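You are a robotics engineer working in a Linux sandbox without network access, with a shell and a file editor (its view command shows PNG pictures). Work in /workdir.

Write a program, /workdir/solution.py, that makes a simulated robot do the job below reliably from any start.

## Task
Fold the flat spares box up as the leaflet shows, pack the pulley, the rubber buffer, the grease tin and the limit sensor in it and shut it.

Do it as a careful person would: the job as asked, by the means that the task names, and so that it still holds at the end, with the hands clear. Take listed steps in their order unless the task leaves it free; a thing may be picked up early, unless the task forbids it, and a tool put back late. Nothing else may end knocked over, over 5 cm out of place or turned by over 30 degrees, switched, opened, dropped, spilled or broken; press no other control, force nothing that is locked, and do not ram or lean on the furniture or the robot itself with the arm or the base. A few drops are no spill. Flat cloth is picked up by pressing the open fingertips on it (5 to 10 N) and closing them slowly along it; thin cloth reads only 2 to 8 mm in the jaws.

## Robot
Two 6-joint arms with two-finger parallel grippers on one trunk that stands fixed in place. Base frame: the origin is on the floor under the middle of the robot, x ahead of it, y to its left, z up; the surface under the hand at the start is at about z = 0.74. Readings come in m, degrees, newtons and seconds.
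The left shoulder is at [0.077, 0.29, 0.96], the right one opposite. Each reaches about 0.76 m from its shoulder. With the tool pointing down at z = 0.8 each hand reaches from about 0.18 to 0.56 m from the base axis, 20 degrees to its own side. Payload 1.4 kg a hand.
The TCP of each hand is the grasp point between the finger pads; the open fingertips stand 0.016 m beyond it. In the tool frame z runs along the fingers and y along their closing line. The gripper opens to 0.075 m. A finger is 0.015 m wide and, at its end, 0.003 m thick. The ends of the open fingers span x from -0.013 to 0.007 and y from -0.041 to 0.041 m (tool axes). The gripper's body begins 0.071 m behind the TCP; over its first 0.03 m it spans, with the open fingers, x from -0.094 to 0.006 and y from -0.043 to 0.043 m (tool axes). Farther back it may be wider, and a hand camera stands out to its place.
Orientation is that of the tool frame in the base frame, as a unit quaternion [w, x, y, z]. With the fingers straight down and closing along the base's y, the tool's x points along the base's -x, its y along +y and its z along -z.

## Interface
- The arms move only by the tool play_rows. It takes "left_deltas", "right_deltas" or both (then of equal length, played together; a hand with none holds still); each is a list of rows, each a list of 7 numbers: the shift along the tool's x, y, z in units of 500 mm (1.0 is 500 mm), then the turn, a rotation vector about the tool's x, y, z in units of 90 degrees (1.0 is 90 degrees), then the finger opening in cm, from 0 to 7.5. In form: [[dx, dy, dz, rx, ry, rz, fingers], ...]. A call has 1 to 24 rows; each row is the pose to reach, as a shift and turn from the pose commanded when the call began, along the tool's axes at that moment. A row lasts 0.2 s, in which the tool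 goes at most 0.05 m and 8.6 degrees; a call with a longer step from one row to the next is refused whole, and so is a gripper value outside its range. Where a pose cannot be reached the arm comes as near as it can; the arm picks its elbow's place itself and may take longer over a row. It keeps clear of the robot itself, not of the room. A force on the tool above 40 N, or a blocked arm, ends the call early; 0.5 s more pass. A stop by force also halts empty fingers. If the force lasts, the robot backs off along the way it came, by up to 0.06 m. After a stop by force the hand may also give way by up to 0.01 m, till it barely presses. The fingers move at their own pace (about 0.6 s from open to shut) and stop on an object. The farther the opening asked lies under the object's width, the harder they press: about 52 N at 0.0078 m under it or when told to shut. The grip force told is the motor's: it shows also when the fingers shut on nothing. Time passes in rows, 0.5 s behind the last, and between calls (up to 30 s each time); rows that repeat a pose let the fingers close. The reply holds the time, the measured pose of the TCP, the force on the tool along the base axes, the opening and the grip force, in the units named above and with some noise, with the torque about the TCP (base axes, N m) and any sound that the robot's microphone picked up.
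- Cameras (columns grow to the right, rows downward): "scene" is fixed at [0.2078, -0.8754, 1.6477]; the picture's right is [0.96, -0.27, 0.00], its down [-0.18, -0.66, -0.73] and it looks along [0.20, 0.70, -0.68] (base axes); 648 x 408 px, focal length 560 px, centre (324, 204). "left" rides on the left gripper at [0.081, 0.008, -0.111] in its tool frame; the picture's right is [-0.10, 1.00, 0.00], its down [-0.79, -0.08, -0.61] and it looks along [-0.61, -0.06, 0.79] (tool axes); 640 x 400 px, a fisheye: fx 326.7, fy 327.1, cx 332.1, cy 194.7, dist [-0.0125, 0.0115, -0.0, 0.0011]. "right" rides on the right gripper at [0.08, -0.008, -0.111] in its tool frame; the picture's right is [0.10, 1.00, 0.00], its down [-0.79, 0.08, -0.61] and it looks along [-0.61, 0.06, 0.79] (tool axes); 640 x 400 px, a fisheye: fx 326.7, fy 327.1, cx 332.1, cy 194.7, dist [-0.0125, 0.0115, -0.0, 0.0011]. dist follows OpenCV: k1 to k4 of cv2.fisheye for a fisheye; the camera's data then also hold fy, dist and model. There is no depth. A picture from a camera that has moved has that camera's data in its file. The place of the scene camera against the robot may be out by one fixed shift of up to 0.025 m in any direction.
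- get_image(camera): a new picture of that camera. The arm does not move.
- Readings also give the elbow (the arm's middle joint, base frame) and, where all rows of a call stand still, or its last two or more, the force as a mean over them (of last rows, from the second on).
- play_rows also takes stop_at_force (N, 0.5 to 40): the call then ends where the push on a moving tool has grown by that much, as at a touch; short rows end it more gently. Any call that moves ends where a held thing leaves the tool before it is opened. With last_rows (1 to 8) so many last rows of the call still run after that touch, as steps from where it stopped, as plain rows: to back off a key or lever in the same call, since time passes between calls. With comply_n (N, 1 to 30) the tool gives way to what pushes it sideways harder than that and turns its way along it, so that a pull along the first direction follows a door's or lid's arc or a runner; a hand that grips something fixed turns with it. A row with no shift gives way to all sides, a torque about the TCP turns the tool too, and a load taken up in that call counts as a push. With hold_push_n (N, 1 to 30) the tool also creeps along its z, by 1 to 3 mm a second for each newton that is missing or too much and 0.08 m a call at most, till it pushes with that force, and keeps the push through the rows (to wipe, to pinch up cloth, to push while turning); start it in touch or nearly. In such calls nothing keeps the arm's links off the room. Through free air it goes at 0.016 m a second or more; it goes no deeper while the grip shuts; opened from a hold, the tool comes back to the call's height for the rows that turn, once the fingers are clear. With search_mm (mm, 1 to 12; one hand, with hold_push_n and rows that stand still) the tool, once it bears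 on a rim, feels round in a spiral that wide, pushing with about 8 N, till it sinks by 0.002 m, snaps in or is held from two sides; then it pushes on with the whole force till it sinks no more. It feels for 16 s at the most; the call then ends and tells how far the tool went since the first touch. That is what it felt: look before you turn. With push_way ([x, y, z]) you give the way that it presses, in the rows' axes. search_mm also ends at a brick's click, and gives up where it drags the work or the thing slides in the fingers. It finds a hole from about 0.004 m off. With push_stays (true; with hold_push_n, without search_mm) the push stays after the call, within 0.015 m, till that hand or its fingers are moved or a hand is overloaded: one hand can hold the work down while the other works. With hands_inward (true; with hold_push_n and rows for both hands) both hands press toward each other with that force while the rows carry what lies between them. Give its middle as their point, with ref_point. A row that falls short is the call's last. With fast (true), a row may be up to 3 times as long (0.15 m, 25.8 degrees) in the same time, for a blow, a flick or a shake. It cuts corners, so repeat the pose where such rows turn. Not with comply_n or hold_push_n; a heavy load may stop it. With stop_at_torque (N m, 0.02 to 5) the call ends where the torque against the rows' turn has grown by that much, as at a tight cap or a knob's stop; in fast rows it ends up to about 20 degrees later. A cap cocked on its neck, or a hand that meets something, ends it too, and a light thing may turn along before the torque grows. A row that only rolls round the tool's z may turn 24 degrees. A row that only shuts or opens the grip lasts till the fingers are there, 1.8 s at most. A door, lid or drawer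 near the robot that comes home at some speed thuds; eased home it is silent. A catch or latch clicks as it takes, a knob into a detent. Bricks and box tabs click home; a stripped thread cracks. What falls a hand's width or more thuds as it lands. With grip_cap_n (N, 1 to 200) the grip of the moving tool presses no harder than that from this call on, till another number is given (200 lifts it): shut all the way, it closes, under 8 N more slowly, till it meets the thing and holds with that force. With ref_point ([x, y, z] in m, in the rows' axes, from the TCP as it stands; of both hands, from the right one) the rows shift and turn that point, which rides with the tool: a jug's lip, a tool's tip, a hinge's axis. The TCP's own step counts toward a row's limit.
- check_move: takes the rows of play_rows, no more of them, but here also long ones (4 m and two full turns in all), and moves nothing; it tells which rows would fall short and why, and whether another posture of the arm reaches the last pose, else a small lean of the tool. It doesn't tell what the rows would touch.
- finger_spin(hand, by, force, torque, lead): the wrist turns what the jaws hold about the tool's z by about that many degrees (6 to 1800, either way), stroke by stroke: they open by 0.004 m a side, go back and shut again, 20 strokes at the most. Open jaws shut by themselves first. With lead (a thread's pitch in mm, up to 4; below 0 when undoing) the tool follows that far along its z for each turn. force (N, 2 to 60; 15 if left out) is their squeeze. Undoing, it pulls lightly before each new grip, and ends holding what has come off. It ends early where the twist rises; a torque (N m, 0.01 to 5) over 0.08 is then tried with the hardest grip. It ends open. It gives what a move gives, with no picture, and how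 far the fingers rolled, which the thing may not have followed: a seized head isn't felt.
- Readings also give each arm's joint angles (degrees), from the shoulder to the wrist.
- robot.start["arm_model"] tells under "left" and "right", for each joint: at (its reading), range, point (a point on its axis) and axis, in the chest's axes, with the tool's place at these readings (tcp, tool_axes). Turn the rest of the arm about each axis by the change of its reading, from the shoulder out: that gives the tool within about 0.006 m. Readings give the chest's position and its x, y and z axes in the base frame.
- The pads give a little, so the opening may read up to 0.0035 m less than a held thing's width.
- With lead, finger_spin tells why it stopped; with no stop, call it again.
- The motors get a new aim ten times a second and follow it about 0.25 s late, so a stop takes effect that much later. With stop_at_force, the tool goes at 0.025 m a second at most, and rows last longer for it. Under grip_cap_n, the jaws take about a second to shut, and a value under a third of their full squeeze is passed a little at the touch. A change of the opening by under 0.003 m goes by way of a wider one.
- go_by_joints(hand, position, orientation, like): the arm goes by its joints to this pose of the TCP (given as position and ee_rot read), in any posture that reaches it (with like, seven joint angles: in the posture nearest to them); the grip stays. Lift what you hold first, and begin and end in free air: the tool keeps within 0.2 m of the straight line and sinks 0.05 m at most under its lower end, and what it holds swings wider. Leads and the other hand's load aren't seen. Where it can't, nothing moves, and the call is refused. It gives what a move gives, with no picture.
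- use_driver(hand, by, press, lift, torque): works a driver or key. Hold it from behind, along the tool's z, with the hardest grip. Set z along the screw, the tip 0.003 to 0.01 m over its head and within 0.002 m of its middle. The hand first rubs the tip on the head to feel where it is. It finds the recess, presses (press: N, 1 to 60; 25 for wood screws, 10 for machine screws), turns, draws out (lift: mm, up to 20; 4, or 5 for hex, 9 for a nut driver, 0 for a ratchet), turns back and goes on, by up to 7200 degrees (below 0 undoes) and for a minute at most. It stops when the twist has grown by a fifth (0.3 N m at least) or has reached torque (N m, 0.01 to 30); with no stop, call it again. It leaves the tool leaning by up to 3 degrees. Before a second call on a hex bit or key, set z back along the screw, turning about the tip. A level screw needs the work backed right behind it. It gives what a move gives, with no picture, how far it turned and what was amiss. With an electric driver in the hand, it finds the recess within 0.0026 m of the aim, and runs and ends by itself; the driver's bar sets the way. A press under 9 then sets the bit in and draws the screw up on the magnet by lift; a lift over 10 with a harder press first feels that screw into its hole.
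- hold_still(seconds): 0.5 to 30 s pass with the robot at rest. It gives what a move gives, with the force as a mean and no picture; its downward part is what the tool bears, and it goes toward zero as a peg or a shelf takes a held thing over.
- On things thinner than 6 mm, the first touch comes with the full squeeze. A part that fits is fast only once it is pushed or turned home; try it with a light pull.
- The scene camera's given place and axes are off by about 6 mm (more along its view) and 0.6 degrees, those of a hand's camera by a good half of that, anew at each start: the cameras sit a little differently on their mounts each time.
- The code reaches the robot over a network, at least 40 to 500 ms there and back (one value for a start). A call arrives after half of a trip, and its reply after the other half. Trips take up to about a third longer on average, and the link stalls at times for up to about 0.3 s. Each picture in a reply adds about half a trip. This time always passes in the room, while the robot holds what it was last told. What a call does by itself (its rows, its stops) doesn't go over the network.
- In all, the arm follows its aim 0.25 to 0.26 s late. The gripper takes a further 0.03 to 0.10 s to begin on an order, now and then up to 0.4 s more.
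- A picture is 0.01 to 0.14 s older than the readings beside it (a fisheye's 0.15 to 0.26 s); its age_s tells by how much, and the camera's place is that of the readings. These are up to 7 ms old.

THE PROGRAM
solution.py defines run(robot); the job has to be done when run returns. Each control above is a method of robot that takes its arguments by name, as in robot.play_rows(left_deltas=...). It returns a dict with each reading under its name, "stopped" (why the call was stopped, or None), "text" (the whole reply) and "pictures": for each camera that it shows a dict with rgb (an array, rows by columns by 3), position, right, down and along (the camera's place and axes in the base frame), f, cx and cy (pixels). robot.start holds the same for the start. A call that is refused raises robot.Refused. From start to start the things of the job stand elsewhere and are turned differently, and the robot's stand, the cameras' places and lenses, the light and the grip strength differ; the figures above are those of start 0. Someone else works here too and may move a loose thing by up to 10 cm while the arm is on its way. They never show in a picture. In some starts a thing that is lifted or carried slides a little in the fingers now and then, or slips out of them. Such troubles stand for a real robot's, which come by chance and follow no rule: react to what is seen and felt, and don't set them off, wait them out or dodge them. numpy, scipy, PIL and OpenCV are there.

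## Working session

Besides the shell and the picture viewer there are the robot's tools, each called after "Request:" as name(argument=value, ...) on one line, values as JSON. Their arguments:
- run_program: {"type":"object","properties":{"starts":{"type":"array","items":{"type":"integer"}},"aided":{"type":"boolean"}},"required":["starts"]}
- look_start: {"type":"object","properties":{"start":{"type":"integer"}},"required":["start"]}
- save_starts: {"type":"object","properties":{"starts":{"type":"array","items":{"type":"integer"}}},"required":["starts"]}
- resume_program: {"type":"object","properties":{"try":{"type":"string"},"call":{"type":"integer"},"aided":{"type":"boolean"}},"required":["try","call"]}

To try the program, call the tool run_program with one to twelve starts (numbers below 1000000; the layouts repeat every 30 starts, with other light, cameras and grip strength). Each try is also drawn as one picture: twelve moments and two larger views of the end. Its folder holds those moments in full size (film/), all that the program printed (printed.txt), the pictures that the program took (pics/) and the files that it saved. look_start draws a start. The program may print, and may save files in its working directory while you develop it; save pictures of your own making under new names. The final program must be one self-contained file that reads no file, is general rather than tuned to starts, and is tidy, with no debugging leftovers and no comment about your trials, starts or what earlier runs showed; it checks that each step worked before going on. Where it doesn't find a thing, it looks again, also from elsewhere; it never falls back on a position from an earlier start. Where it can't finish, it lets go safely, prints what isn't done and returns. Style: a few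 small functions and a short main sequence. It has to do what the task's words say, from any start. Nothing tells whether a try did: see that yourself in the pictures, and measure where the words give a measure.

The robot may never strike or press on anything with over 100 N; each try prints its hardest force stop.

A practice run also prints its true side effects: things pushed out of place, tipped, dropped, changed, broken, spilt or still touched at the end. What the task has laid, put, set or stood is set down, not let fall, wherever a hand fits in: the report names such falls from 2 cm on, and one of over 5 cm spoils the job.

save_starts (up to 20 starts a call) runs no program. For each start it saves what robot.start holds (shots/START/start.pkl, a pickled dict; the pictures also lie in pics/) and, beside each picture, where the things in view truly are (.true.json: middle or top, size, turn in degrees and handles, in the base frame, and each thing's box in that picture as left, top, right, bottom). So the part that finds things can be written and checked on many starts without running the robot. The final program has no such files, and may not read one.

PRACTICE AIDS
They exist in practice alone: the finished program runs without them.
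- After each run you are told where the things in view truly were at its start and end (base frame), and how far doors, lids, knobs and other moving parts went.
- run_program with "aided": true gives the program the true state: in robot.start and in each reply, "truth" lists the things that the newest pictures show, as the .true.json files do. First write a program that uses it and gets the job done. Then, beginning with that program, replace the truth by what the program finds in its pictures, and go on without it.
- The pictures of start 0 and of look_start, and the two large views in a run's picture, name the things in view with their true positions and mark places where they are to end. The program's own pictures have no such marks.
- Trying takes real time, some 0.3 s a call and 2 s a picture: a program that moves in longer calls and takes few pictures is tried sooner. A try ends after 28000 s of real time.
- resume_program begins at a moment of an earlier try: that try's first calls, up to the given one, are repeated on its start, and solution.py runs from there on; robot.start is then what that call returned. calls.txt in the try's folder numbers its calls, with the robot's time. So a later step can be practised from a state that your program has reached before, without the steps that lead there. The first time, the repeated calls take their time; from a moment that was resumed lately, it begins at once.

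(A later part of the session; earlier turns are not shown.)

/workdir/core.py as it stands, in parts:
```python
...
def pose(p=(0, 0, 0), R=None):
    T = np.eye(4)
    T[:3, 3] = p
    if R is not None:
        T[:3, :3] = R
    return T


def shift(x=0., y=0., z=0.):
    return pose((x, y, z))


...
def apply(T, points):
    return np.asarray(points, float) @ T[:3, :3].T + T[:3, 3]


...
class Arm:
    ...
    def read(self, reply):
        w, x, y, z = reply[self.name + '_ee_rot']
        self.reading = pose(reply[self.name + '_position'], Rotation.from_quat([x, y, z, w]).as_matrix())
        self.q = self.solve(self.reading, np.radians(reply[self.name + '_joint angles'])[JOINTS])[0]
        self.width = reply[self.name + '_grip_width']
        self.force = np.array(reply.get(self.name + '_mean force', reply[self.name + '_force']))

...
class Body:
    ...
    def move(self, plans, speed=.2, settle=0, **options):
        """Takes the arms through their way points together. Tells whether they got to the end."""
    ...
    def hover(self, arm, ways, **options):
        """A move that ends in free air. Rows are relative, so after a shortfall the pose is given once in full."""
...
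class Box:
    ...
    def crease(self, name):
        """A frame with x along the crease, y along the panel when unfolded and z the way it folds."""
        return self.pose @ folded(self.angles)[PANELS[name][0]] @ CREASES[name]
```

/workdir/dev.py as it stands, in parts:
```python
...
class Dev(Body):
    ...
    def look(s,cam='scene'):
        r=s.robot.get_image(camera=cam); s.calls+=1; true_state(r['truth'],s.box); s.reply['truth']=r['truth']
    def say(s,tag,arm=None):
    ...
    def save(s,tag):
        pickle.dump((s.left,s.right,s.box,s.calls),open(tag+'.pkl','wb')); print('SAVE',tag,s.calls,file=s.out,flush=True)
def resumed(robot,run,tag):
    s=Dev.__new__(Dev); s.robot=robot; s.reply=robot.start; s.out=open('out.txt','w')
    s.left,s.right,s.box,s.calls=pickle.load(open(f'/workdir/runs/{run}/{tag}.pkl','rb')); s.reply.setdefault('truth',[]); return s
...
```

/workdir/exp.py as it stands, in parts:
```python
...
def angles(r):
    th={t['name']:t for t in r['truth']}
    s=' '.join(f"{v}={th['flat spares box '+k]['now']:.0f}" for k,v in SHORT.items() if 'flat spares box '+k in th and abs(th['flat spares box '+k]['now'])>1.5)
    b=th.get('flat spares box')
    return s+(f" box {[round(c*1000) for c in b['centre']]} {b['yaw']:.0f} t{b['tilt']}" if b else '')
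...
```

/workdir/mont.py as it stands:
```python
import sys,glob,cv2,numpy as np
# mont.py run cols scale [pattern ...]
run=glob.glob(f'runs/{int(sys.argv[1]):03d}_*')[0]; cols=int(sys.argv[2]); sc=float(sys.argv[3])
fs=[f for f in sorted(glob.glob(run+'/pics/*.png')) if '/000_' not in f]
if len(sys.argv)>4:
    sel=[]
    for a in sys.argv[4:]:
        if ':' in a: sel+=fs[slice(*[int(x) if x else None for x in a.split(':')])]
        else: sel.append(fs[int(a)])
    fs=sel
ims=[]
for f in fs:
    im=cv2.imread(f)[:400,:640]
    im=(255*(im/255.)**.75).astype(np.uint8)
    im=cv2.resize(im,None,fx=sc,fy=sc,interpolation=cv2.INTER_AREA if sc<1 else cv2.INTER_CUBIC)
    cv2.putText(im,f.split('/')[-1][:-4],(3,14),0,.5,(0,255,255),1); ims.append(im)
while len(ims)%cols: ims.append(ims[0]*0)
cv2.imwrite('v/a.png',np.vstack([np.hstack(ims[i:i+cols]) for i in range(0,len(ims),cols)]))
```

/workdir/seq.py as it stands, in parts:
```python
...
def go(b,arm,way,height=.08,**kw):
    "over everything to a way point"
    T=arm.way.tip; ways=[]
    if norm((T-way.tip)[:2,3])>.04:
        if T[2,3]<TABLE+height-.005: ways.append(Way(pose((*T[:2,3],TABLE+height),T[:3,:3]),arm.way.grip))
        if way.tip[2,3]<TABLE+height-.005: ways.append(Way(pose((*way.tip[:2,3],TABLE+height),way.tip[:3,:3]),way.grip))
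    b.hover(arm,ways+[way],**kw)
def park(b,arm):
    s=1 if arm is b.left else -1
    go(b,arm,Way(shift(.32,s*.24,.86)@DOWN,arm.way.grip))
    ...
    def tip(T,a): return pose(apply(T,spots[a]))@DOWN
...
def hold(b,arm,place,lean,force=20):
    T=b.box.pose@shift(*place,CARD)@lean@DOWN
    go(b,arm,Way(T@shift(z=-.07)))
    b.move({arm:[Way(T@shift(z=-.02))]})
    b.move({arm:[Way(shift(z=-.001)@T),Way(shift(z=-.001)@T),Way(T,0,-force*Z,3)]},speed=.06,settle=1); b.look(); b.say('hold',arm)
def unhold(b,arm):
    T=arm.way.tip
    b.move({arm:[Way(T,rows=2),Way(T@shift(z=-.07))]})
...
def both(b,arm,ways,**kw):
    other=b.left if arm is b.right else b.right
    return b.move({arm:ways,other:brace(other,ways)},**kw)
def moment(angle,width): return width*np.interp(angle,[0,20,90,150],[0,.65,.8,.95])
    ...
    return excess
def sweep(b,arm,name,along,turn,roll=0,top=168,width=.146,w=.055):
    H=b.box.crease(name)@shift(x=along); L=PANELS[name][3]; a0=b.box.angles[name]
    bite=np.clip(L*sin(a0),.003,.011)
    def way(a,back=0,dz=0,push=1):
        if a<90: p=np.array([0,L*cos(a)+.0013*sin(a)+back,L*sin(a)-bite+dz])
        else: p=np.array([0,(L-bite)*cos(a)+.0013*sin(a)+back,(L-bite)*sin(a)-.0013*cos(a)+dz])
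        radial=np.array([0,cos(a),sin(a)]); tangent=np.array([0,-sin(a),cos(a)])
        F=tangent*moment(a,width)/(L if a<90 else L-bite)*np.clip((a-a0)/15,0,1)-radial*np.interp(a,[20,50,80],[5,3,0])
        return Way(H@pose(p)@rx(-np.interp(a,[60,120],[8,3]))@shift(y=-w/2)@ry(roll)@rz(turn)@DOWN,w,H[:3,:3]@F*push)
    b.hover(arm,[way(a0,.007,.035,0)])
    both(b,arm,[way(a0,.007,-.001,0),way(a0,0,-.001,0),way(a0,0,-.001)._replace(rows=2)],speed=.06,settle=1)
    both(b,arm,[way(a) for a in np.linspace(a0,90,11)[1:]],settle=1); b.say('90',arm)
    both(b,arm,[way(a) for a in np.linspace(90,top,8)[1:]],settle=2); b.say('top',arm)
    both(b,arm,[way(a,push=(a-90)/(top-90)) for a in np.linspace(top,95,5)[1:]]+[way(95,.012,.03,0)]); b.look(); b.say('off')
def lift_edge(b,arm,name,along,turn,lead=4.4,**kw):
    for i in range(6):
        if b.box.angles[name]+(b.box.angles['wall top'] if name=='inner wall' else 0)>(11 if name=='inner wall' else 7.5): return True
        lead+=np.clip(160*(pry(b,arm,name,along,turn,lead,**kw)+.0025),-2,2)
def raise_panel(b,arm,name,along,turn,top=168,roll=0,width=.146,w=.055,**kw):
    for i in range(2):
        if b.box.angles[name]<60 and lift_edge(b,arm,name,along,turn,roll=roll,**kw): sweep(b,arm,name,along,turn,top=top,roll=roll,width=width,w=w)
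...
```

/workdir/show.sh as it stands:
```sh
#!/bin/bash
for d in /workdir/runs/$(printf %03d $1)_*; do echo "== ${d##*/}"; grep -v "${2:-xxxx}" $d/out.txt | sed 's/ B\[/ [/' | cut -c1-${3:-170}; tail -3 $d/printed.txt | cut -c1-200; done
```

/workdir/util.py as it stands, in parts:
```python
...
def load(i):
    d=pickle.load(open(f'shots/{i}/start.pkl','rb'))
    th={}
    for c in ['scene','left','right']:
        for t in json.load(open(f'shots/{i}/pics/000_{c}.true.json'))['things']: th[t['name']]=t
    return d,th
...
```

Request:
resume_program(try="031_start26", call=149, aided=true)

```text
start 26: the program ran to its end; ended at 427 s after 69 calls; force stops 0; side effects: none; picture: runs/032_start26/film.png
truly, at the start (base frame, m): flat spares box middle [0.351, 0.028, 0.741], turned 170.0 degrees; pulley middle [0.55, 0.185, 0.749], turned 179.0 degrees; flat spares box inside top [0.351, 0.027, 0.743], turned 170.0 degrees; rubber buffer middle [0.567, -0.119, 0.749], turned -114.0 degrees; grease tin middle [0.558, 0.03, 0.749], turned -34.0 degrees; limit sensor middle [0.595, 0.126, 0.748], turned 98.0 degrees; flat spares box back wall middle [0.333, -0.07, 0.741], turned to -0.0 degrees (shut 90.0, open 0.0); flat spares box lid middle [0.316, -0.164, 0.741], turned to 0.0 degrees (shut 90.0, open 0.0); flat spares box right lid wing middle [0.232, -0.152, 0.741], turned to 0.0 degrees (shut 90.0, open 0.0); flat spares box right back ear middle [0.24, -0.053, 0.741], turned to 0.0 degrees (shut 90.0, open 0.0); flat spares box left lid wing middle [0.399, -0.182, 0.741], turned to 0.0 degrees (shut 90.0, open 0.0); flat spares box left back ear middle [0.427, -0.086, 0.741], turned to 0.0 degrees (shut 90.0, open 0.0);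 flat spares box inner wall middle [0.378, 0.18, 0.741], turned to 0.0 degrees (shut 90.0, open 0.0); flat spares box wall top middle [0.373, 0.154, 0.741], turned to -0.0 degrees (shut 90.0, open 0.0); flat spares box right front ear middle [0.276, 0.146, 0.741], turned to -0.0 degrees (shut 90.0, open 0.0); flat spares box lid flap middle [0.3, -0.253, 0.741], turned to 0.0 degrees (shut 90.0, open 0.0)
truly, at the end (base frame, m): flat spares box middle [0.344, 0.022, 0.742], turned 174.0 degrees; pulley middle [0.55, 0.185, 0.749], turned 179.0 degrees; flat spares box inside top [0.344, 0.02, 0.743], turned 174.0 degrees; rubber buffer middle [0.567, -0.119, 0.749], turned -114.0 degrees; grease tin middle [0.558, 0.03, 0.749], turned -34.0 degrees; limit sensor middle [0.595, 0.126, 0.748], turned 98.0 degrees; flat spares box lid flap middle [0.318, -0.245, 0.76], turned to 84.6 degrees (shut 90.0, open 0.0); flat spares box lid middle [0.325, -0.172, 0.741], turned to 0.1 degrees (shut 90.0, open 0.0); flat spares box right lid wing middle [0.251, -0.168, 0.758], turned to 66.4 degrees (shut 90.0, open 0.0); flat spares box left lid wing middle [0.407, -0.183, 0.749], turned to 25.0 degrees (shut 90.0, open 0.0); flat spares box wall top middle [0.352, 0.095, 0.789], turned to 89.5 degrees (shut 90.0, open 0.0); flat spares box back wall middle [0.334, -0.078, 0.742], turned to -0.2 degrees (shut 90.0, open 0.0); flat spares box right front ear middle [0.31, 0.099, 0.765], turned to 89.6 degrees (shut 90.0, open 0.0); flat spares box front wall middle [0.352, 0.099, 0.765], turned to 89.4 degrees (shut 90.0, open 0.0); flat spares box right back ear middle [0.29, -0.056, 0.765], turned to 69.0 degrees (shut 90.0, open 0.0); flat spares box left back ear middle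 [0.383, -0.064, 0.765], turned to 71.4 degrees (shut 90.0, open 0.0)
truly, parts that move: flat spares box back wall turns from 90 (shut) to 0 (open) degrees: -0 at the start, -0.2 to -0 on the way, -0.2 at the end; flat spares box lid turns from 90 (shut) to 0 (open) degrees: 0 at the start, 0 to 0.8 on the way, 0.1 at the end; flat spares box right lid wing turns from 90 (shut) to 0 (open) degrees: 0 at the start, 0 to 126.4 on the way, 66.4 at the end; flat spares box right back ear turns from 90 (shut) to 0 (open) degrees: 0 at the start, 0 to 69.1 on the way, 69 at the end; flat spares box left lid wing turns from 90 (shut) to 0 (open) degrees: 0 at the start, 0 to 29.8 on the way, 25 at the end; flat spares box left back ear turns from 90 (shut) to 0 (open) degrees: 0 at the start, 0 to 71.5 on the way, 71.4 at the end; flat spares box inner wall turns from 90 (shut) to 0 (open) degrees: 0 at the start, 0 to 100.3 on the way, 89.6 at the end; flat spares box wall top turns from 90 (shut) to 0 (open) degrees: -0 at the start, -0 to 89.7 on the way, 89.5 at the end
```

```bash
cd /workdir && ./show.sh 32 | sed 's/FS=[0-9]* \|NS=[0-9]* \|[FN]FE=[0-9]* \|front=[0-9]* \|top=[0-9]* \|inner=[0-9]* //g'; python3 mont.py 32 3 .8 -3:
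```

```text
== 032_start26
154 hold [-3.5 -132.1 -4.9] w0.0 g40 F[-1.3 2.9 27.4] FBE=72 NBE=69 [344.8 23.3] -6.1 
158 pry far wing lead 4.4 w-L=1.7 y=-2.7 tilt=3.5 Fz=13 then w-L=-15.1  FBE=72 NBE=69 Fwing=2 [344.8 23.2] -6.1 
164 pry far wing lead 5.1 w-L=-1.8 y=-2.9 tilt=4.0 Fz=13 then w-L=-3.8  FBE=72 NBE=69 Fwing=30 [344.8 23.2] -6.1 
169 90 [31.3 -224.6 35.6] w49.6 g0 F[6.2 0.4 -2.8] FBE=72 NBE=69 Fwing=10 [344.8 23.2] -6.1 
170 top [4.0 -224.9 11.4] w49.6 g0 F[1.2 -0.8 1.4] FBE=72 NBE=69 Fwing=10 [344.8 23.2] -6.1 
172 off  FBE=72 NBE=69 Fwing=10 [344.9 23.2] -6.1 
175 90 [35.1 -225.6 34.2] w49.6 g0 F[5.3 0.3 -4.4] FBE=72 NBE=69 Fwing=25 [345.1 23.1] -6.2 
176 top [6.2 -224.5 11.7] w49.6 g0 F[-0.5 -1.0 3.3] FBE=72 NBE=69 Fwing=25 [345.1 23.1] -6.2 
178 off  FBE=72 NBE=69 Fwing=25 [345.1 23.1] -6.2 
182 pry near wing lead 4.4 w-L=-7.6 y=0.2 tilt=2.2 Fz=6 then w-L=-28.2  FBE=72 NBE=69 Fwing=25 [345.2 23.0] -6.2 
188 pry near wing lead 3.6 w-L=-3.2 y=0.3 tilt=2.0 Fz=8 then w-L=-30.2  FBE=72 NBE=69 Fwing=25 Nwing=7 [345.2 22.9] -6.3 
194 pry near wing lead 3.5 w-L=-2.4 y=-0.3 tilt=2.1 Fz=8 then w-L=-4.7  FBE=71 NBE=69 Fwing=25 Nwing=36 [345.2 22.9] -6.2 
199 90 [-47.4 -226.4 34.4] w50.8 g2 F[-9.1 0.4 2.6] FBE=71 NBE=69 Fwing=25 Nwing=82 [344.4 22.3] -5.9 
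200 top [-32.9 -230.1 11.0] w50.8 g2 F[-7.7 -0.1 7.2] FBE=71 NBE=69 Fwing=25 Nwing=126 [344.4 22.3] -5.8 
202 off  FBE=71 NBE=69 Fwing=25 Nwing=66 [344.2 22.2] -5.7 
SAVE wings 202
   ! 206 the right forearm leant on something, up to 5 N
206 pry flap lead 4.4 w-L=-2.5 y=-0.8 tilt=2.4 Fz=6 then w-L=-7.8  FBE=71 NBE=69 flap=30 Fwing=25 Nwing=66 [344.3 22.1] -5.7 
   ! 207 the right forearm leant on something, up to 7 N
211 90 [-0.5 -237.5 38.1] w51.0 g2 F[-5.8 -4.0 0.8] FBE=71 NBE=69 flap=95 Fwing=25 Nwing=66 [344.3 22.0] -5.6 
212 top [0.1 -204.8 14.0] w50.5 g0 F[-4.4 -0.9 4.3] FBE=71 NBE=69 flap=161 Fwing=25 Nwing=66 [344.3 22.0] -5.6 
214 off  FBE=71 NBE=69 flap=85 Fwing=25 Nwing=66 [344.3 22.0] -5.6 
SAVE flap 214
218 end  FBE=71 NBE=69 flap=85 Fwing=25 Nwing=66 [344.4 22.0] -5.7 
SAVE end 218
```

View /workdir/runs/032_start26/film.png

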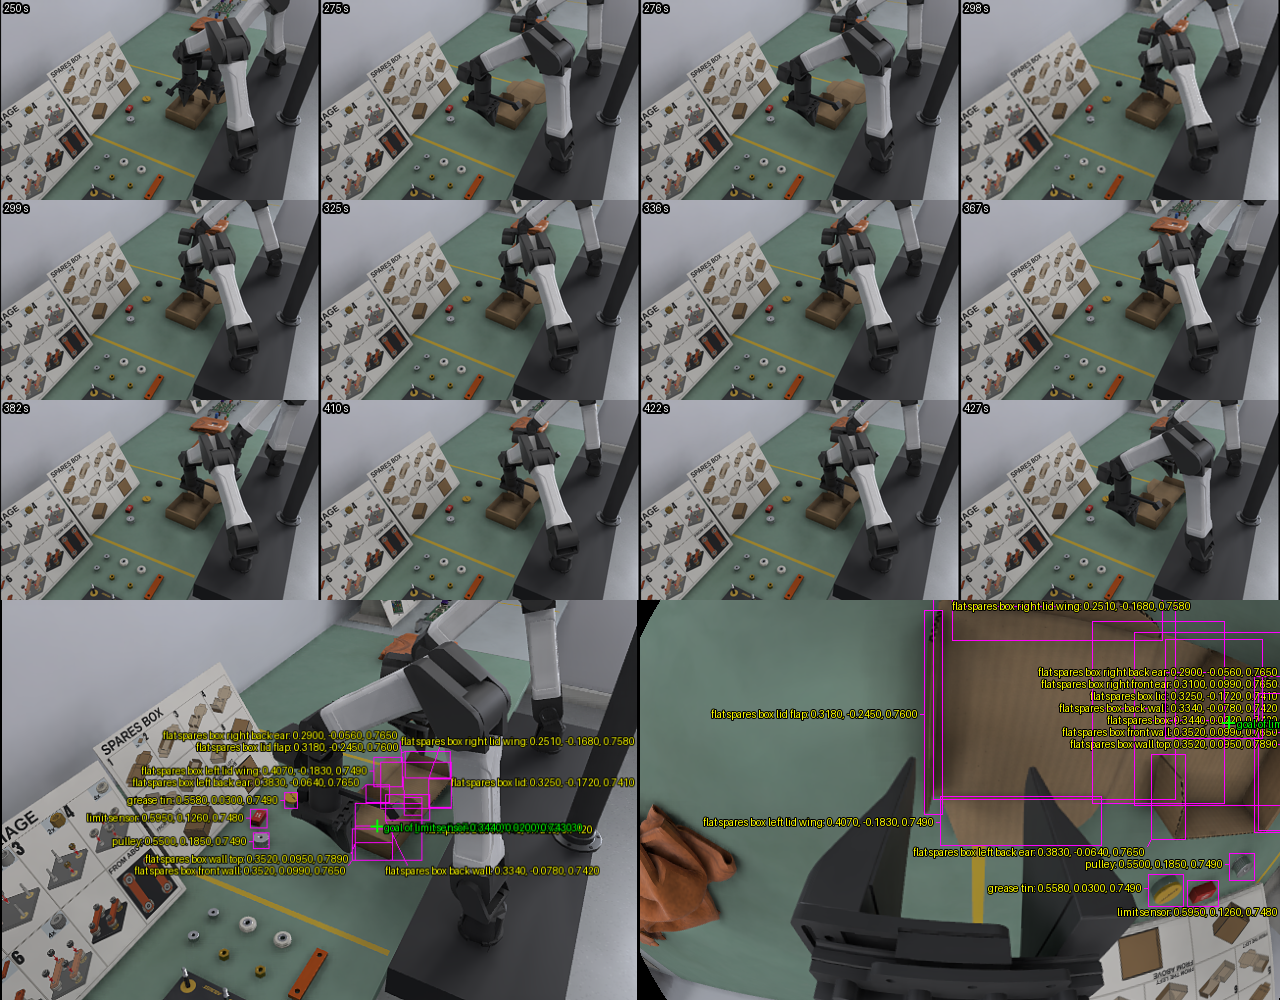

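```bash
cd /workdir && python3 - <<'E'
import pickle,numpy as np
np.set_printoptions(precision=3,suppress=True,linewidth=200)
s=pickle.load(open('shots/26/start.pkl','rb'))
print(s.keys())
m=s['arm_model']['left']
for k,v in m.items(): print(k,np.array(v))
cal=pickle.load(open('cal.pkl','rb'))
for k,v in cal.items(): print(k,{a:np.round(b,4) for a,b in v.items()})
E
ls runs/032_start26/film
```

```text
dict_keys(['stopped', 'text', 't', 'left_position', 'left_ee_rot', 'left_force', 'left_ft_torque', 'left_grip_width', 'left_grip_force', 'left_joint angles', 'left_elbow', 'right_position', 'right_ee_rot', 'right_force', 'right_ft_torque', 'right_grip_width', 'right_grip_force', 'right_joint angles', 'right_elbow', 'chest position', 'chest axes', 'pictures', 'arm_model'])
at [14.71 11.28  0.   93.13 75.08 90.46 14.2 ]
range [[-148.  173.]
 [ -88.  118.]
 [   0.    0.]
 [   2.  175.]
 [ -88.   88.]
 [   2.  178.]
 [-118.  118.]]
point [[ 0.06   0.3   -0.041]
 [ 0.079  0.295  0.   ]
 [ 0.079  0.295  0.   ]
 [ 0.129  0.282  0.259]
 [ 0.373  0.218  0.256]
 [ 0.412  0.207  0.182]
 [ 0.374  0.218  0.147]]
axis [[ 0.     0.    -1.   ]
 [ 0.254  0.967  0.   ]
 [ 0.     0.     0.   ]
 [ 0.254  0.967  0.   ]
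 [ 0.254  0.967  0.   ]
 [ 0.967 -0.254  0.009]
 [-0.011 -0.005  1.   ]]
slides [False False False False False False False]
tcp [0.332 0.219 0.015]
tool_axes [[-1.     0.009 -0.011]
 [ 0.009  1.     0.005]
 [ 0.011  0.005 -1.   ]]
00_250s.png
01_275s.png
02_276s.png
03_298s.png
04_299s.png
05_325s.png
06_336s.png
07_367s.png
08_382s.png
09_410s.png
10_422s.png
11_427s.pngTraceback (most recent call last):
  File "<stdin>", line 8, in <module>
    return _wrapfunc(a, 'round', decimals=decimals, out=out)
    return _wrapit(obj, method, *args, **kwds)
    result = getattr(arr, method)(*args, **kwds)
TypeError: unsupported operand type(s) for *: 'Chain' and 'float'
```

```bash
cd /workdir && python3 - <<'E'
s=open('/workdir/seq.py').read()
i=s.index('def sweep('); j=s.index('def lift_edge')
s=s[:i]+'''def sweep(b,arm,name,along,turn,roll=0,top=168,width=.146,w=.055):
    H=b.box.crease(name)@shift(x=along); L=PANELS[name][3]; a0=b.box.angles[name]
    bite=np.clip(L*sin(a0),.003,.011)
    def at(y,z,lead,F=(0,0,0),rows=1): return Way(H@shift(0,y,z)@rx(-lead)@shift(y=-w/2)@ry(roll)@rz(turn)@DOWN,w,H[:3,:3]@F,rows)
    def way(a,back=0,dz=0,push=1):
        radial=np.array([0,cos(a),sin(a)]); tangent=np.array([0,-sin(a),cos(a)])
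        F=tangent*moment(a,width)/L*np.clip((a-a0)/15,0,1)-radial*np.interp(a,[20,50,80],[5,3,0])
        return at(L*cos(a)+.0013*sin(a)+back,L*sin(a)-bite+dz,np.interp(a,[60,120],[8,3]),F*push)
    b.hover(arm,[way(a0,.007,.035,0)])
    both(b,arm,[way(a0,.007,-.001,0),way(a0,0,-.001,0),way(a0,0,-.001)._replace(rows=2)],speed=.06,settle=1); b.say('in',arm)
    both(b,arm,[way(a) for a in np.linspace(a0,90,11)[1:]],settle=1); b.say('90',arm)
    y,z=-.6*L,.52*L; push=moment(140,width)/L*.8
    both(b,arm,[at(-.3*L,.66*L,4,(0,-push*1.3,-1),2),at(y,z,3,(0,-push,-2),2)],settle=1); b.say('over',arm)
    lag=apply(inv(H)@arm.tip(),(0,0,0))[1]+w/2-y
    push+=np.clip(300*lag,-3,3)
    both(b,arm,[at(y,z,3,(0,-push,-2),2),at(y,-y*np.tan(np.radians(180-top))+.0013,3,(0,-push*.5,-5),4)],settle=2); b.say(f'top lag {lag*1000:.0f}',arm)
    both(b,arm,[at(y,z,3,rows=3),at(0,.7*L,5,rows=2),at(.012,L+.02,5)]); b.look(); b.say('off')
'''+s[j:]
s+='''
def slide(b,arm,goal):
    def way(P,z,w,rows=1): return Way(P@shift(0,.073,z)@DOWN,w,rows=rows)
    P=b.box.pose
    go(b,arm,way(P,.07,.04)); b.move({arm:[way(P,.025,.04)]},settle=1); b.move({arm:[way(P,.025,0)]},settle=3,grip_cap_n=25); b.say('grip',arm)
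    b.move({arm:[way(goal,.026,0)]},speed=.1,settle=2); b.say('slid',arm)
    b.move({arm:[way(goal,.026,.04,3),way(goal,.08,.04)]},grip_cap_n=200); b.look(); b.say('off')
def lid_corner(f,l):
    C=rx(f)@shift(y=.0471)@rx(l)
    return C
def close_lid(b,arm,w=.075):
    H=b.box.crease('back wall'); f0,l0=b.box.angles['back wall'],b.box.angles['lid']
    def way(f,l,back=0,dz=0,push=1):
        C=lid_corner(f,l); a=f+l; bite=np.interp(a,[0,10,60],[0,.012,.018]); n=C[:3,2]
        E=apply(C,(0,.143,-.0013))
        p=E+[0,.0013*cos(min(a,90))+back,dz]-bite*np.array([0,cos(max(a,90)),sin(max(a,90))])
        F=n*np.clip(a/15,0,1)*.8-C[:3,1]*np.interp(a,[0,30,70],[2.5,1.5,0])
        return Way(H@pose(p)@rx(-np.interp(a,[40,150],[20,10]))@shift(y=-w/2)@rz(180)@DOWN,w,H[:3,:3]@F*push)
    go(b,arm,way(f0,l0,.012,.06,0))
    b.move({arm:[way(f0,l0,.012,.002,0),way(f0,l0,0,.002,0),way(f0,l0,0,.002)._replace(rows=2)]},speed=.08,settle=1); b.say('in',arm)
    for part in (((3,2),(8,4),(20,8)),((35,11),(50,14),(65,17)),((80,20),(88,26)),((88,36),(88,45))):
        b.move({arm:[way(*k) for k in part]},speed=.1,settle=1); b.say(str(part[-1]),arm)
    return way
'''
open('/workdir/seq.py','w').write(s)
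E
cat > solution.py <<'E'
import sys; sys.path.insert(0,'/workdir')
from seq import *
@guarded
def run(robot):
    b=resumed(robot,'031_start26','wall'); b.look()
    slide(b,b.left,shift(.35,.13,TABLE))
    hold(b,b.left,(0,-.13),rx(-18),18)
    raise_panel(b,b.right,'far wing',.038,180,roll=14,top=168,width=.13,w=.05) 
    raise_panel(b,b.right,'near wing',-.038,0,roll=-14,top=168,width=.13,w=.05)
    b.save('wings')
    raise_panel(b,b.right,'flap',0,180,top=168,width=.125,w=.05)
    unhold(b,b.left)
    def way(z,w): return Way(b.box.pose@shift(0,.073,z)@DOWN,w)
    go(b,b.left,way(.07,.04)); b.move({b.left:[way(.025,.04)]},settle=1); b.move({b.left:[way(.025,0)]},settle=3,grip_cap_n=25); b.look()
    b.save('flap')
    close_lid(b,b.right); b.look('right'); b.look('left'); b.look(); b.save('half')
E
cat > sh2.sh <<'E'
./show.sh $1 "$2" 200 | sed 's/FS=[0-9]* \|NS=[0-9]* \|[FN]FE=[0-9]* \|front=[0-9]* \|top=[0-9]* \|inner=[0-9]* //g'
E
chmod +x sh2.sh
```

```text
(no output)
```

Request:
resume_program(try="031_start26", call=149, aided=true)

```text
start 26: the program ran to its end; ended at 436 s after 81 calls; force stops 0; side effects: spares box front is still touched; spares box inner is still touched; picture: runs/033_start26/film.png
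truly, at the start (base frame, m): flat spares box middle [0.351, 0.028, 0.741], turned 170.0 degrees; pulley middle [0.55, 0.185, 0.749], turned 179.0 degrees; flat spares box inside top [0.351, 0.027, 0.743], turned 170.0 degrees; rubber buffer middle [0.567, -0.119, 0.749], turned -114.0 degrees; grease tin middle [0.558, 0.03, 0.749], turned -34.0 degrees; limit sensor middle [0.595, 0.126, 0.748], turned 98.0 degrees; flat spares box back wall middle [0.333, -0.07, 0.741], turned to -0.0 degrees (shut 90.0, open 0.0); flat spares box lid middle [0.316, -0.164, 0.741], turned to 0.0 degrees (shut 90.0, open 0.0); flat spares box right lid wing middle [0.232, -0.152, 0.741], turned to 0.0 degrees (shut 90.0, open 0.0); flat spares box right back ear middle [0.24, -0.053, 0.741], turned to 0.0 degrees (shut 90.0, open 0.0); flat spares box left lid wing middle [0.399, -0.182, 0.741], turned to 0.0 degrees (shut 90.0, open 0.0); flat spares box left back ear middle [0.427, -0.086, 0.741], turned to 0.0 degrees (shut 90.0, open 0.0); flat spares box inner wall middle [0.378, 0.18, 0.741], turned to 0.0 degrees (shut 90.0, open 0.0); flat spares box wall top middle [0.373, 0.154, 0.741], turned to -0.0 degrees (shut 90.0, open 0.0); flat spares box right front ear middle [0.276, 0.146, 0.741], turned to -0.0 degrees (shut 90.0, open 0.0); flat spares box lid flap middle [0.3, -0.253, 0.741], turned to 0.0 degrees (shut 90.0, open 0.0)
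truly, at the end (base frame, m): flat spares box middle [0.33, 0.116, 0.742], turned -165.0 degrees; pulley middle [0.55, 0.185, 0.749], turned 179.0 degrees; flat spares box inside top [0.331, 0.114, 0.743], turned -165.0 degrees; rubber buffer middle [0.567, -0.119, 0.749], turned -114.0 degrees; grease tin middle [0.558, 0.03, 0.749], turned -34.0 degrees; limit sensor middle [0.595, 0.126, 0.748], turned 98.0 degrees; flat spares box wall top middle [0.312, 0.187, 0.789], turned to 88.5 degrees (shut 90.0, open 0.0); flat spares box inner wall middle [0.313, 0.184, 0.766], turned to 92.1 degrees (shut 90.0, open 0.0); flat spares box front wall middle [0.311, 0.19, 0.765], turned to 90.0 degrees (shut 90.0, open 0.0); flat spares box right front ear middle [0.271, 0.176, 0.765], turned to 89.6 degrees (shut 90.0, open 0.0); flat spares box right side middle [0.261, 0.098, 0.765], turned to 90.0 degrees (shut 90.0, open 0.0); flat spares box left side middle [0.4, 0.134, 0.765], turned to 89.1 degrees (shut 90.0, open 0.0); flat spares box left back ear middle [0.396, 0.049, 0.765], turned to 71.4 degrees (shut 90.0, open 0.0); flat spares box right back ear middle [0.306, 0.024, 0.765], turned to 69.0 degrees (shut 90.0, open 0.0); flat spares box back wall middle [0.356, 0.019, 0.742], turned to 0.1 degrees (shut 90.0, open 0.0); white guide roller middle [0.375, 0.39, 0.746], turned -90.0 degrees
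truly, parts that move: flat spares box back wall turns from 90 (shut) to 0 (open) degrees: -0 at the start, -0.2 to 0.1 on the way, 0.1 at the end; flat spares box lid turns from 90 (shut) to 0 (open) degrees: 0 at the start, 0 to 14.4 on the way, 14.4 at the end; flat spares box right lid wing turns from 90 (shut) to 0 (open) degrees: 0 at the start, 0 to 22 on the way, 8.6 at the end; flat spares box right back ear turns from 90 (shut) to 0 (open) degrees: 0 at the start, 0 to 69.1 on the way, 69 at the end; flat spares box left lid wing turns from 90 (shut) to 0 (open) degrees: 0 at the start, 0 to 116.3 on the way, 63.1 at the end; flat spares box left back ear turns from 90 (shut) to 0 (open) degrees: 0 at the start, 0 to 71.5 on the way, 71.4 at the end; flat spares box inner wall turns from 90 (shut) to 0 (open) degrees: 0 at the start, 0 to 92.1 on the way, 92.1 at the end; flat spares box wall top turns from 90 (shut) to 0 (open) degrees: -0 at the start, -0 to 89.7 on the way, 88.5 at the end
```

```bash
cd /workdir && ./sh2.sh 33; python3 mont.py 33 3 .8 -3:
```

```text
== 033_start26
153 grip [-1.4 72.5 24.6] w9.3 g22 F[1.5 -0.3 1.7] FBE=72 [344.7 23.6] -6.2 
154 slid [-0.8 75.0 24.6] w9.3 g22 F[5.1 -2.9 0.1] FBE=72 NBE=69 [349.9 126.1] 0.7 
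156 off  FBE=72 NBE=69 [350.2 126.3] 0.8 
160 hold [-1.8 -123.3 -3.2] w0.0 g40 F[0.3 0.6 22.7] FBE=72 NBE=69 [350.4 126.2] 0.8 
164 pry far wing lead 4.4 w-L=-0.6 y=-3.3 tilt=3.5 Fz=15 then w-L=-3.2  FBE=72 NBE=69 Fwing=30 [350.4 126.2] 0.8 
168 in [77.3 -236.0 3.2] w50.2 g1 F[9.1 -0.3 3.0] FBE=72 NBE=69 Fwing=10 [350.4 126.2] 0.8 
169 90 [64.3 -231.2 34.4] w50.8 g3 F[9.0 -1.1 -3.4] FBE=72 NBE=69 lid=6 Fwing=47 [350.9 125.7] 0.3 
170 over [33.4 -232.3 23.0] w50.5 g2 F[9.4 -0.1 1.8] FBE=72 NBE=69 Fwing=102 [351.2 125.8] 0.2 
171 top lag 14 [32.7 -229.7 10.0] w50.5 g2 F[1.4 -1.9 8.4] FBE=72 NBE=69 Fwing=116 [351.2 125.8] 0.2 
173 off  FBE=72 NBE=69 Fwing=63 [351.2 125.8] 0.2 
177 pry near wing lead 4.4 w-L=-2.4 y=0.6 tilt=2.8 Fz=9 then w-L=-21.2  FBE=72 NBE=69 Fwing=63 [351.2 125.8] 0.2 
183 pry near wing lead 4.4 w-L=-1.8 y=0.6 tilt=2.9 Fz=14 then w-L=-14.0  FBE=72 NBE=69 Fwing=63 Nwing=8 [351.2 125.8] 0.2 
187 in [-79.7 -234.4 5.0] w50.2 g2 F[-2.2 2.3 0.0] FBE=72 NBE=69 Fwing=63 Nwing=8 [351.1 125.7] 0.2 
188 90 [-76.3 -231.8 35.4] w50.2 g3 F[-12.3 -4.5 0.1] FBE=72 NBE=69 lid=12 Fwing=63 Nwing=22 [342.0 120.0] 6.5 
189 over [-27.4 -225.5 25.2] w49.9 g0 F[-5.2 -2.9 2.2] FBE=72 NBE=69 Fwing=63 Nwing=8 [340.7 119.1] 7.5 
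190 top lag -9 [-42.1 -226.8 7.3] w49.9 g0 F[-3.7 -2.3 2.5] FBE=72 NBE=69 Fwing=63 Nwing=8 [340.7 119.1] 7.5 
192 off  FBE=72 NBE=69 Fwing=63 Nwing=8 [340.7 119.1] 7.5 
194 in [-79.8 -233.5 5.5] w50.2 g2 F[-6.3 1.2 1.9] FBE=72 NBE=69 Fwing=63 Nwing=9 [340.6 119.1] 7.5 
195 90 [-76.7 -230.3 35.6] w50.2 g3 F[-11.5 -4.4 -0.6] FBE=71 NBE=69 lid=12 Fwing=63 Nwing=21 [332.2 113.0] 13.5 
196 over [-26.6 -227.0 25.0] w49.9 g0 F[-6.3 -2.2 2.0] FBE=71 NBE=69 Fwing=63 Nwing=9 [331.2 112.5] 14.3 
197 top lag -9 [-39.4 -226.9 8.1] w49.9 g0 F[-1.1 -1.0 2.7] FBE=71 NBE=69 Fwing=63 Nwing=9 [331.2 112.5] 14.3 
199 off  FBE=71 NBE=69 Fwing=63 Nwing=9 [331.2 112.5] 14.3 
SAVE wings 199
203 pry flap lead 4.4 w-L=1.8 y=-0.7 tilt=3.4 Fz=12 then w-L=-3.4  FBE=71 NBE=69 flap=30 Fwing=63 Nwing=9 [331.2 112.7] 14.4 
207 in [-0.5 -277.1 5.6] w50.5 g2 F[-2.6 -6.7 2.6] FBE=71 NBE=69 flap=8 Fwing=63 Nwing=9 [331.2 112.7] 14.4 
208 90 [-0.5 -243.2 36.1] w50.5 g1 F[-2.7 -4.6 -0.8] FBE=71 NBE=69 flap=85 Fwing=63 Nwing=9 [331.2 112.7] 14.4 
209 over [-1.4 -215.2 24.5] w50.2 g1 F[-6.2 -6.6 1.9] FBE=71 NBE=69 flap=137 Fwing=63 Nwing=9 [331.2 112.7] 14.4 
210 top lag -3 [-1.7 -216.4 9.9] w50.2 g0 F[-0.3 -0.6 6.2] FBE=71 NBE=69 flap=161 Fwing=63 Nwing=9 [331.2 112.8] 14.4 
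212 off  FBE=71 NBE=69 flap=85 Fwing=63 Nwing=9 [331.2 112.8] 14.4 
SAVE flap 217
219 in [-1.5 -231.5 16.3] w74.8 g1 F[-1.0 -2.0 2.1] flap=85 Fwing=63 Nwing=9 [331.0 114.0] 14.5 
220 (20, 8) [-1.4 -218.5 80.5] w74.8 g1 F[8.5 -1.0 -2.1] lid=14 flap=88 Fwing=63 [329.8 118.9] 14.7 
221 (65, 17) [-0.7 -80.8 180.4] w74.5 g0 F[-8.7 -7.9 -2.6] FBE=71 NBE=69 [330.4 116.3] 14.7 
   ! 222 right hand out of reach, approached as far as the arm can: row 4 (row 4: the arm would meet the other arm; short by 0.013 m and 0.0 degrees)
   ! 223 right hand out of reach, approached as far as the arm can: row 1 (row 1: the arm would meet the other arm; short by 0.024 m and 2.0 degrees)
224 (88, 26) [-1.3 -21.3 181.6] w74.5 g0 F[-9.2 -8.8 -2.8] FBE=71 NBE=69 [330.6 116.0] 14.6  MISS right 0.011
   ! 225 right hand out of reach, approached as far as the arm can: row 1 (row 1: the arm would meet the other arm; short by 0.012 m and 1.0 degrees)
   ! 226 right hand out of reach, approached as far as the arm can: row 2 (row 2: the arm would meet the other arm; short by 0.01 m and 0.0 degrees)
   ! 226 the left forearm leant on something, up to 6 N
   ! 227 right hand out of reach, approached as far as the arm can: row 1 (row 1: the arm would meet the other arm; short by 0.011 m and 1.0 degrees)
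227 (88, 45) [-13.1 -22.0 172.4] w74.5 g0 F[8.8 7.3 3.3] FBE=71 NBE=69 [330.3 116.0] 14.6  MISS right 0.026
SAVE half 230
```

View /workdir/v/a.png

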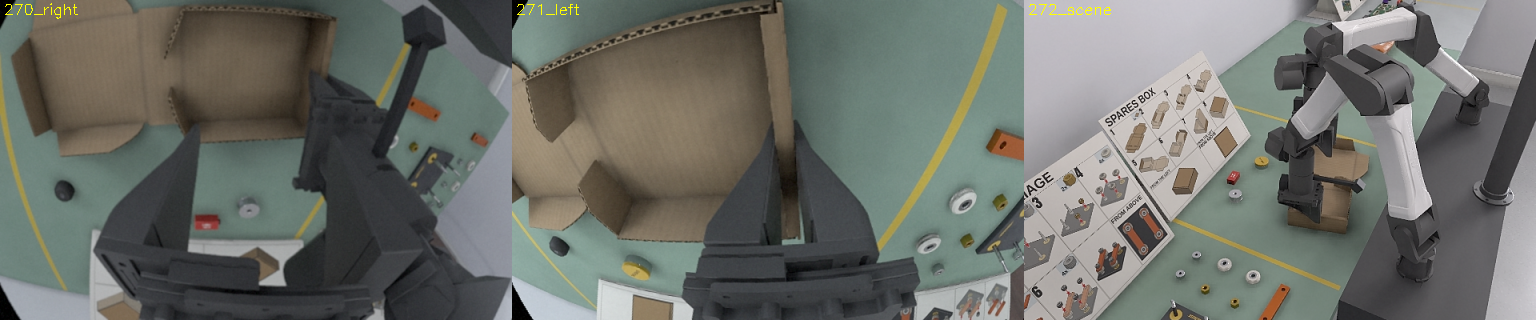

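```bash
cd /workdir && python3 - <<'E'
s=open('/workdir/seq.py').read()
i=s.index('def slide(')
s=s[:i]+'''def wall_way(P,z,w,rows=1): return Way(P@shift(0,.073,z)@DOWN,w,rows=rows)
def grip_wall(b,arm):
    P=b.box.pose
    go(b,arm,wall_way(P,.07,.04)); b.move({arm:[wall_way(P,.025,.04)]},settle=1); b.move({arm:[wall_way(P,.025,0)]},settle=3,grip_cap_n=25); b.say('grip',arm)
def free_wall(b,arm):
    T=arm.way.tip
    b.move({arm:[Way(T,.04,rows=3),Way(shift(z=.055)@T,.04)]},grip_cap_n=200)
def slide(b,arm,goal):
    grip_wall(b,arm)
    b.move({arm:[wall_way(goal,.025,0)]},speed=.1,settle=2); b.look(); b.say('slid',arm)
def lid_frame(f,l): return rx(f)@shift(y=.0471)@rx(l)
def lift_lid(b,arm):
    H=b.box.crease('back wall'); f0,l0=b.box.angles['back wall'],b.box.angles['lid']
    def way(f,l,tilt,w,dz=0,rows=1): return Way(H@shift(z=dz)@pose(apply(lid_frame(f,l),(0,.143,0)))@rx(tilt)@shift(z=.02)@rz(180)@DOWN,w,rows=rows)
    go(b,arm,way(f0,l0,-5,.04,.04)); b.move({arm:[way(f0,l0,-5,.04)]},settle=1); b.move({arm:[way(f0,l0,-5,0)]},settle=3,grip_cap_n=20); b.say('flap held',arm)
    b.move({arm:[way(f,l,t,0) for f,l,t in ((10,5,0),(22,9,3),(35,12,6),(50,15,10))]},speed=.1,settle=1); b.say('lifted',arm)
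    b.move({arm:[way(f,l,t,0) for f,l,t in ((35,10,6),(25,6,3))]},speed=.1,settle=1)
    b.move({arm:[way(25,6,3,.05,0,3),way(25,6,3,.05,.04)]},grip_cap_n=200); b.look(); b.say('off')
def lid_way(b,f,l,tilt,w=.075,back=0,push=1,bite=.025,rows=1):
    H=b.box.crease('back wall'); C=lid_frame(f,l); s=max(f+l,90+tilt)
    p=apply(C,(0,.143,-.0013))+[0,back,0]-bite*np.array([0,cos(s-2*tilt if s==90+tilt and 0 else max(f+l,90-tilt)),sin(max(f+l,90-tilt))])
    return Way(H@pose(p)@rx(-tilt)@shift(y=-w/2)@rz(180)@DOWN,w,H[:3,:3]@C[:3,2]*.8*push,rows)
def raise_lid(b,arm):
    f0,l0=b.box.angles['back wall'],b.box.angles['lid']
    k=lid_way(b,f0-6,l0,40,back=.012,push=0)
    b.hover(arm,[Way(k.tip@shift(z=-.07),.075),k])
    for part in (((f0+5,l0+2,40),(40,10,40)),((55,14,38),(70,17,35)),((82,20,32),(88,28,30))):
        b.move({arm:[lid_way(b,*k) for k in part]},speed=.1,settle=1); b.look(); b.say(str(part[-1]),arm)
'''
open('/workdir/seq.py','w').write(s)
E
cat > solution.py <<'E'
import sys; sys.path.insert(0,'/workdir')
from seq import *
@guarded
def run(robot):
    b=resumed(robot,'031_start26','wall'); b.look()
    slide(b,b.left,shift(.35,.11,TABLE)); free_wall(b,b.left); b.look()
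    hold(b,b.left,(0,-.152),rx(-26),18)
    raise_panel(b,b.right,'far wing',.038,180,roll=24,top=168,width=.13,w=.05) 
    raise_panel(b,b.right,'near wing',-.038,0,roll=-24,top=168,width=.13,w=.05)
    b.save('wings')
    raise_panel(b,b.right,'flap',0,180,top=168,width=.125,w=.05)
    unhold(b,b.left); park(b,b.right); b.look(); b.save('flap')
    slide(b,b.left,shift(.33,0,TABLE))
    lift_lid(b,b.right); b.save('lifted')
    raise_lid(b,b.right); b.look('right'); b.look('left'); b.look(); b.save('half')
E
```

```text
(no output)
```

Request:
resume_program(try="031_start26", call=149, aided=true)

```text
start 26: the program ran to its end; ended at 534 s after 124 calls; force stops 0; side effects: spares box front is still touched; spares box inner is still touched; picture: runs/034_start26/film.png
truly, at the start (base frame, m): flat spares box middle [0.351, 0.028, 0.741], turned 170.0 degrees; pulley middle [0.55, 0.185, 0.749], turned 179.0 degrees; flat spares box inside top [0.351, 0.027, 0.743], turned 170.0 degrees; rubber buffer middle [0.567, -0.119, 0.749], turned -114.0 degrees; grease tin middle [0.558, 0.03, 0.749], turned -34.0 degrees; limit sensor middle [0.595, 0.126, 0.748], turned 98.0 degrees; flat spares box back wall middle [0.333, -0.07, 0.741], turned to -0.0 degrees (shut 90.0, open 0.0); flat spares box lid middle [0.316, -0.164, 0.741], turned to 0.0 degrees (shut 90.0, open 0.0); flat spares box right lid wing middle [0.232, -0.152, 0.741], turned to 0.0 degrees (shut 90.0, open 0.0); flat spares box right back ear middle [0.24, -0.053, 0.741], turned to 0.0 degrees (shut 90.0, open 0.0); flat spares box left lid wing middle [0.399, -0.182, 0.741], turned to 0.0 degrees (shut 90.0, open 0.0); flat spares box left back ear middle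 [0.427, -0.086, 0.741], turned to 0.0 degrees (shut 90.0, open 0.0); flat spares box inner wall middle [0.378, 0.18, 0.741], turned to 0.0 degrees (shut 90.0, open 0.0); flat spares box wall top middle [0.373, 0.154, 0.741], turned to -0.0 degrees (shut 90.0, open 0.0); flat spares box right front ear middle [0.276, 0.146, 0.741], turned to -0.0 degrees (shut 90.0, open 0.0); flat spares box lid flap middle [0.3, -0.253, 0.741], turned to 0.0 degrees (shut 90.0, open 0.0)
truly, at the end (base frame, m): flat spares box middle [0.33, 0.001, 0.742], turned 180.0 degrees; pulley middle [0.55, 0.185, 0.749], turned 179.0 degrees; flat spares box inside top [0.33, -0.001, 0.744], turned 180.0 degrees; rubber buffer middle [0.567, -0.119, 0.749], turned -114.0 degrees; grease tin middle [0.558, 0.03, 0.749], turned -34.0 degrees; limit sensor middle [0.595, 0.126, 0.748], turned 98.0 degrees; flat spares box wall top middle [0.331, 0.075, 0.789], turned to 86.4 degrees (shut 90.0, open 0.0); flat spares box inner wall middle [0.331, 0.071, 0.766], turned to 94.1 degrees (shut 90.0, open 0.0); flat spares box front wall middle [0.331, 0.078, 0.765], turned to 89.5 degrees (shut 90.0, open 0.0); flat spares box right front ear middle [0.288, 0.075, 0.766], turned to 89.6 degrees (shut 90.0, open 0.0); flat spares box right side middle [0.258, 0.001, 0.766], turned to 89.0 degrees (shut 90.0, open 0.0); flat spares box left side middle [0.402, 0.0, 0.766], turned to 89.1 degrees (shut 90.0, open 0.0); flat spares box right back ear middle [0.282, -0.081, 0.766], turned to 69.4 degrees (shut 90.0, open 0.0); flat spares box left back ear middle [0.376, -0.081, 0.766], turned to 71.3 degrees (shut 90.0, open 0.0); flat spares box back wall middle [0.33, -0.099, 0.742], turned to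 -1.1 degrees (shut 90.0, open 0.0); flat spares box left lid wing middle [0.405, -0.182, 0.791], turned to 59.2 degrees (shut 90.0, open 0.0)
truly, parts that move: flat spares box back wall turns from 90 (shut) to 0 (open) degrees: -0 at the start, -1.3 to -0 on the way, -1.1 at the end; flat spares box lid turns from 90 (shut) to 0 (open) degrees: 0 at the start, 0 to 61.3 on the way, 48.3 at the end; flat spares box right lid wing turns from 90 (shut) to 0 (open) degrees: 0 at the start, 0 to 28.7 on the way, 8.9 at the end; flat spares box right back ear turns from 90 (shut) to 0 (open) degrees: 0 at the start, 0 to 69.4 on the way, 69.4 at the end; flat spares box left lid wing turns from 90 (shut) to 0 (open) degrees: 0 at the start, 0 to 105 on the way, 59.2 at the end; flat spares box left back ear turns from 90 (shut) to 0 (open) degrees: 0 at the start, 0 to 71.5 on the way, 71.3 at the end; flat spares box inner wall turns from 90 (shut) to 0 (open) degrees: 0 at the start, 0 to 94.1 on the way, 94.1 at the end; flat spares box wall top turns from 90 (shut) to 0 (open) degrees: -0 at the start, -0 to 89.7 on the way, 86.4 at the end
```

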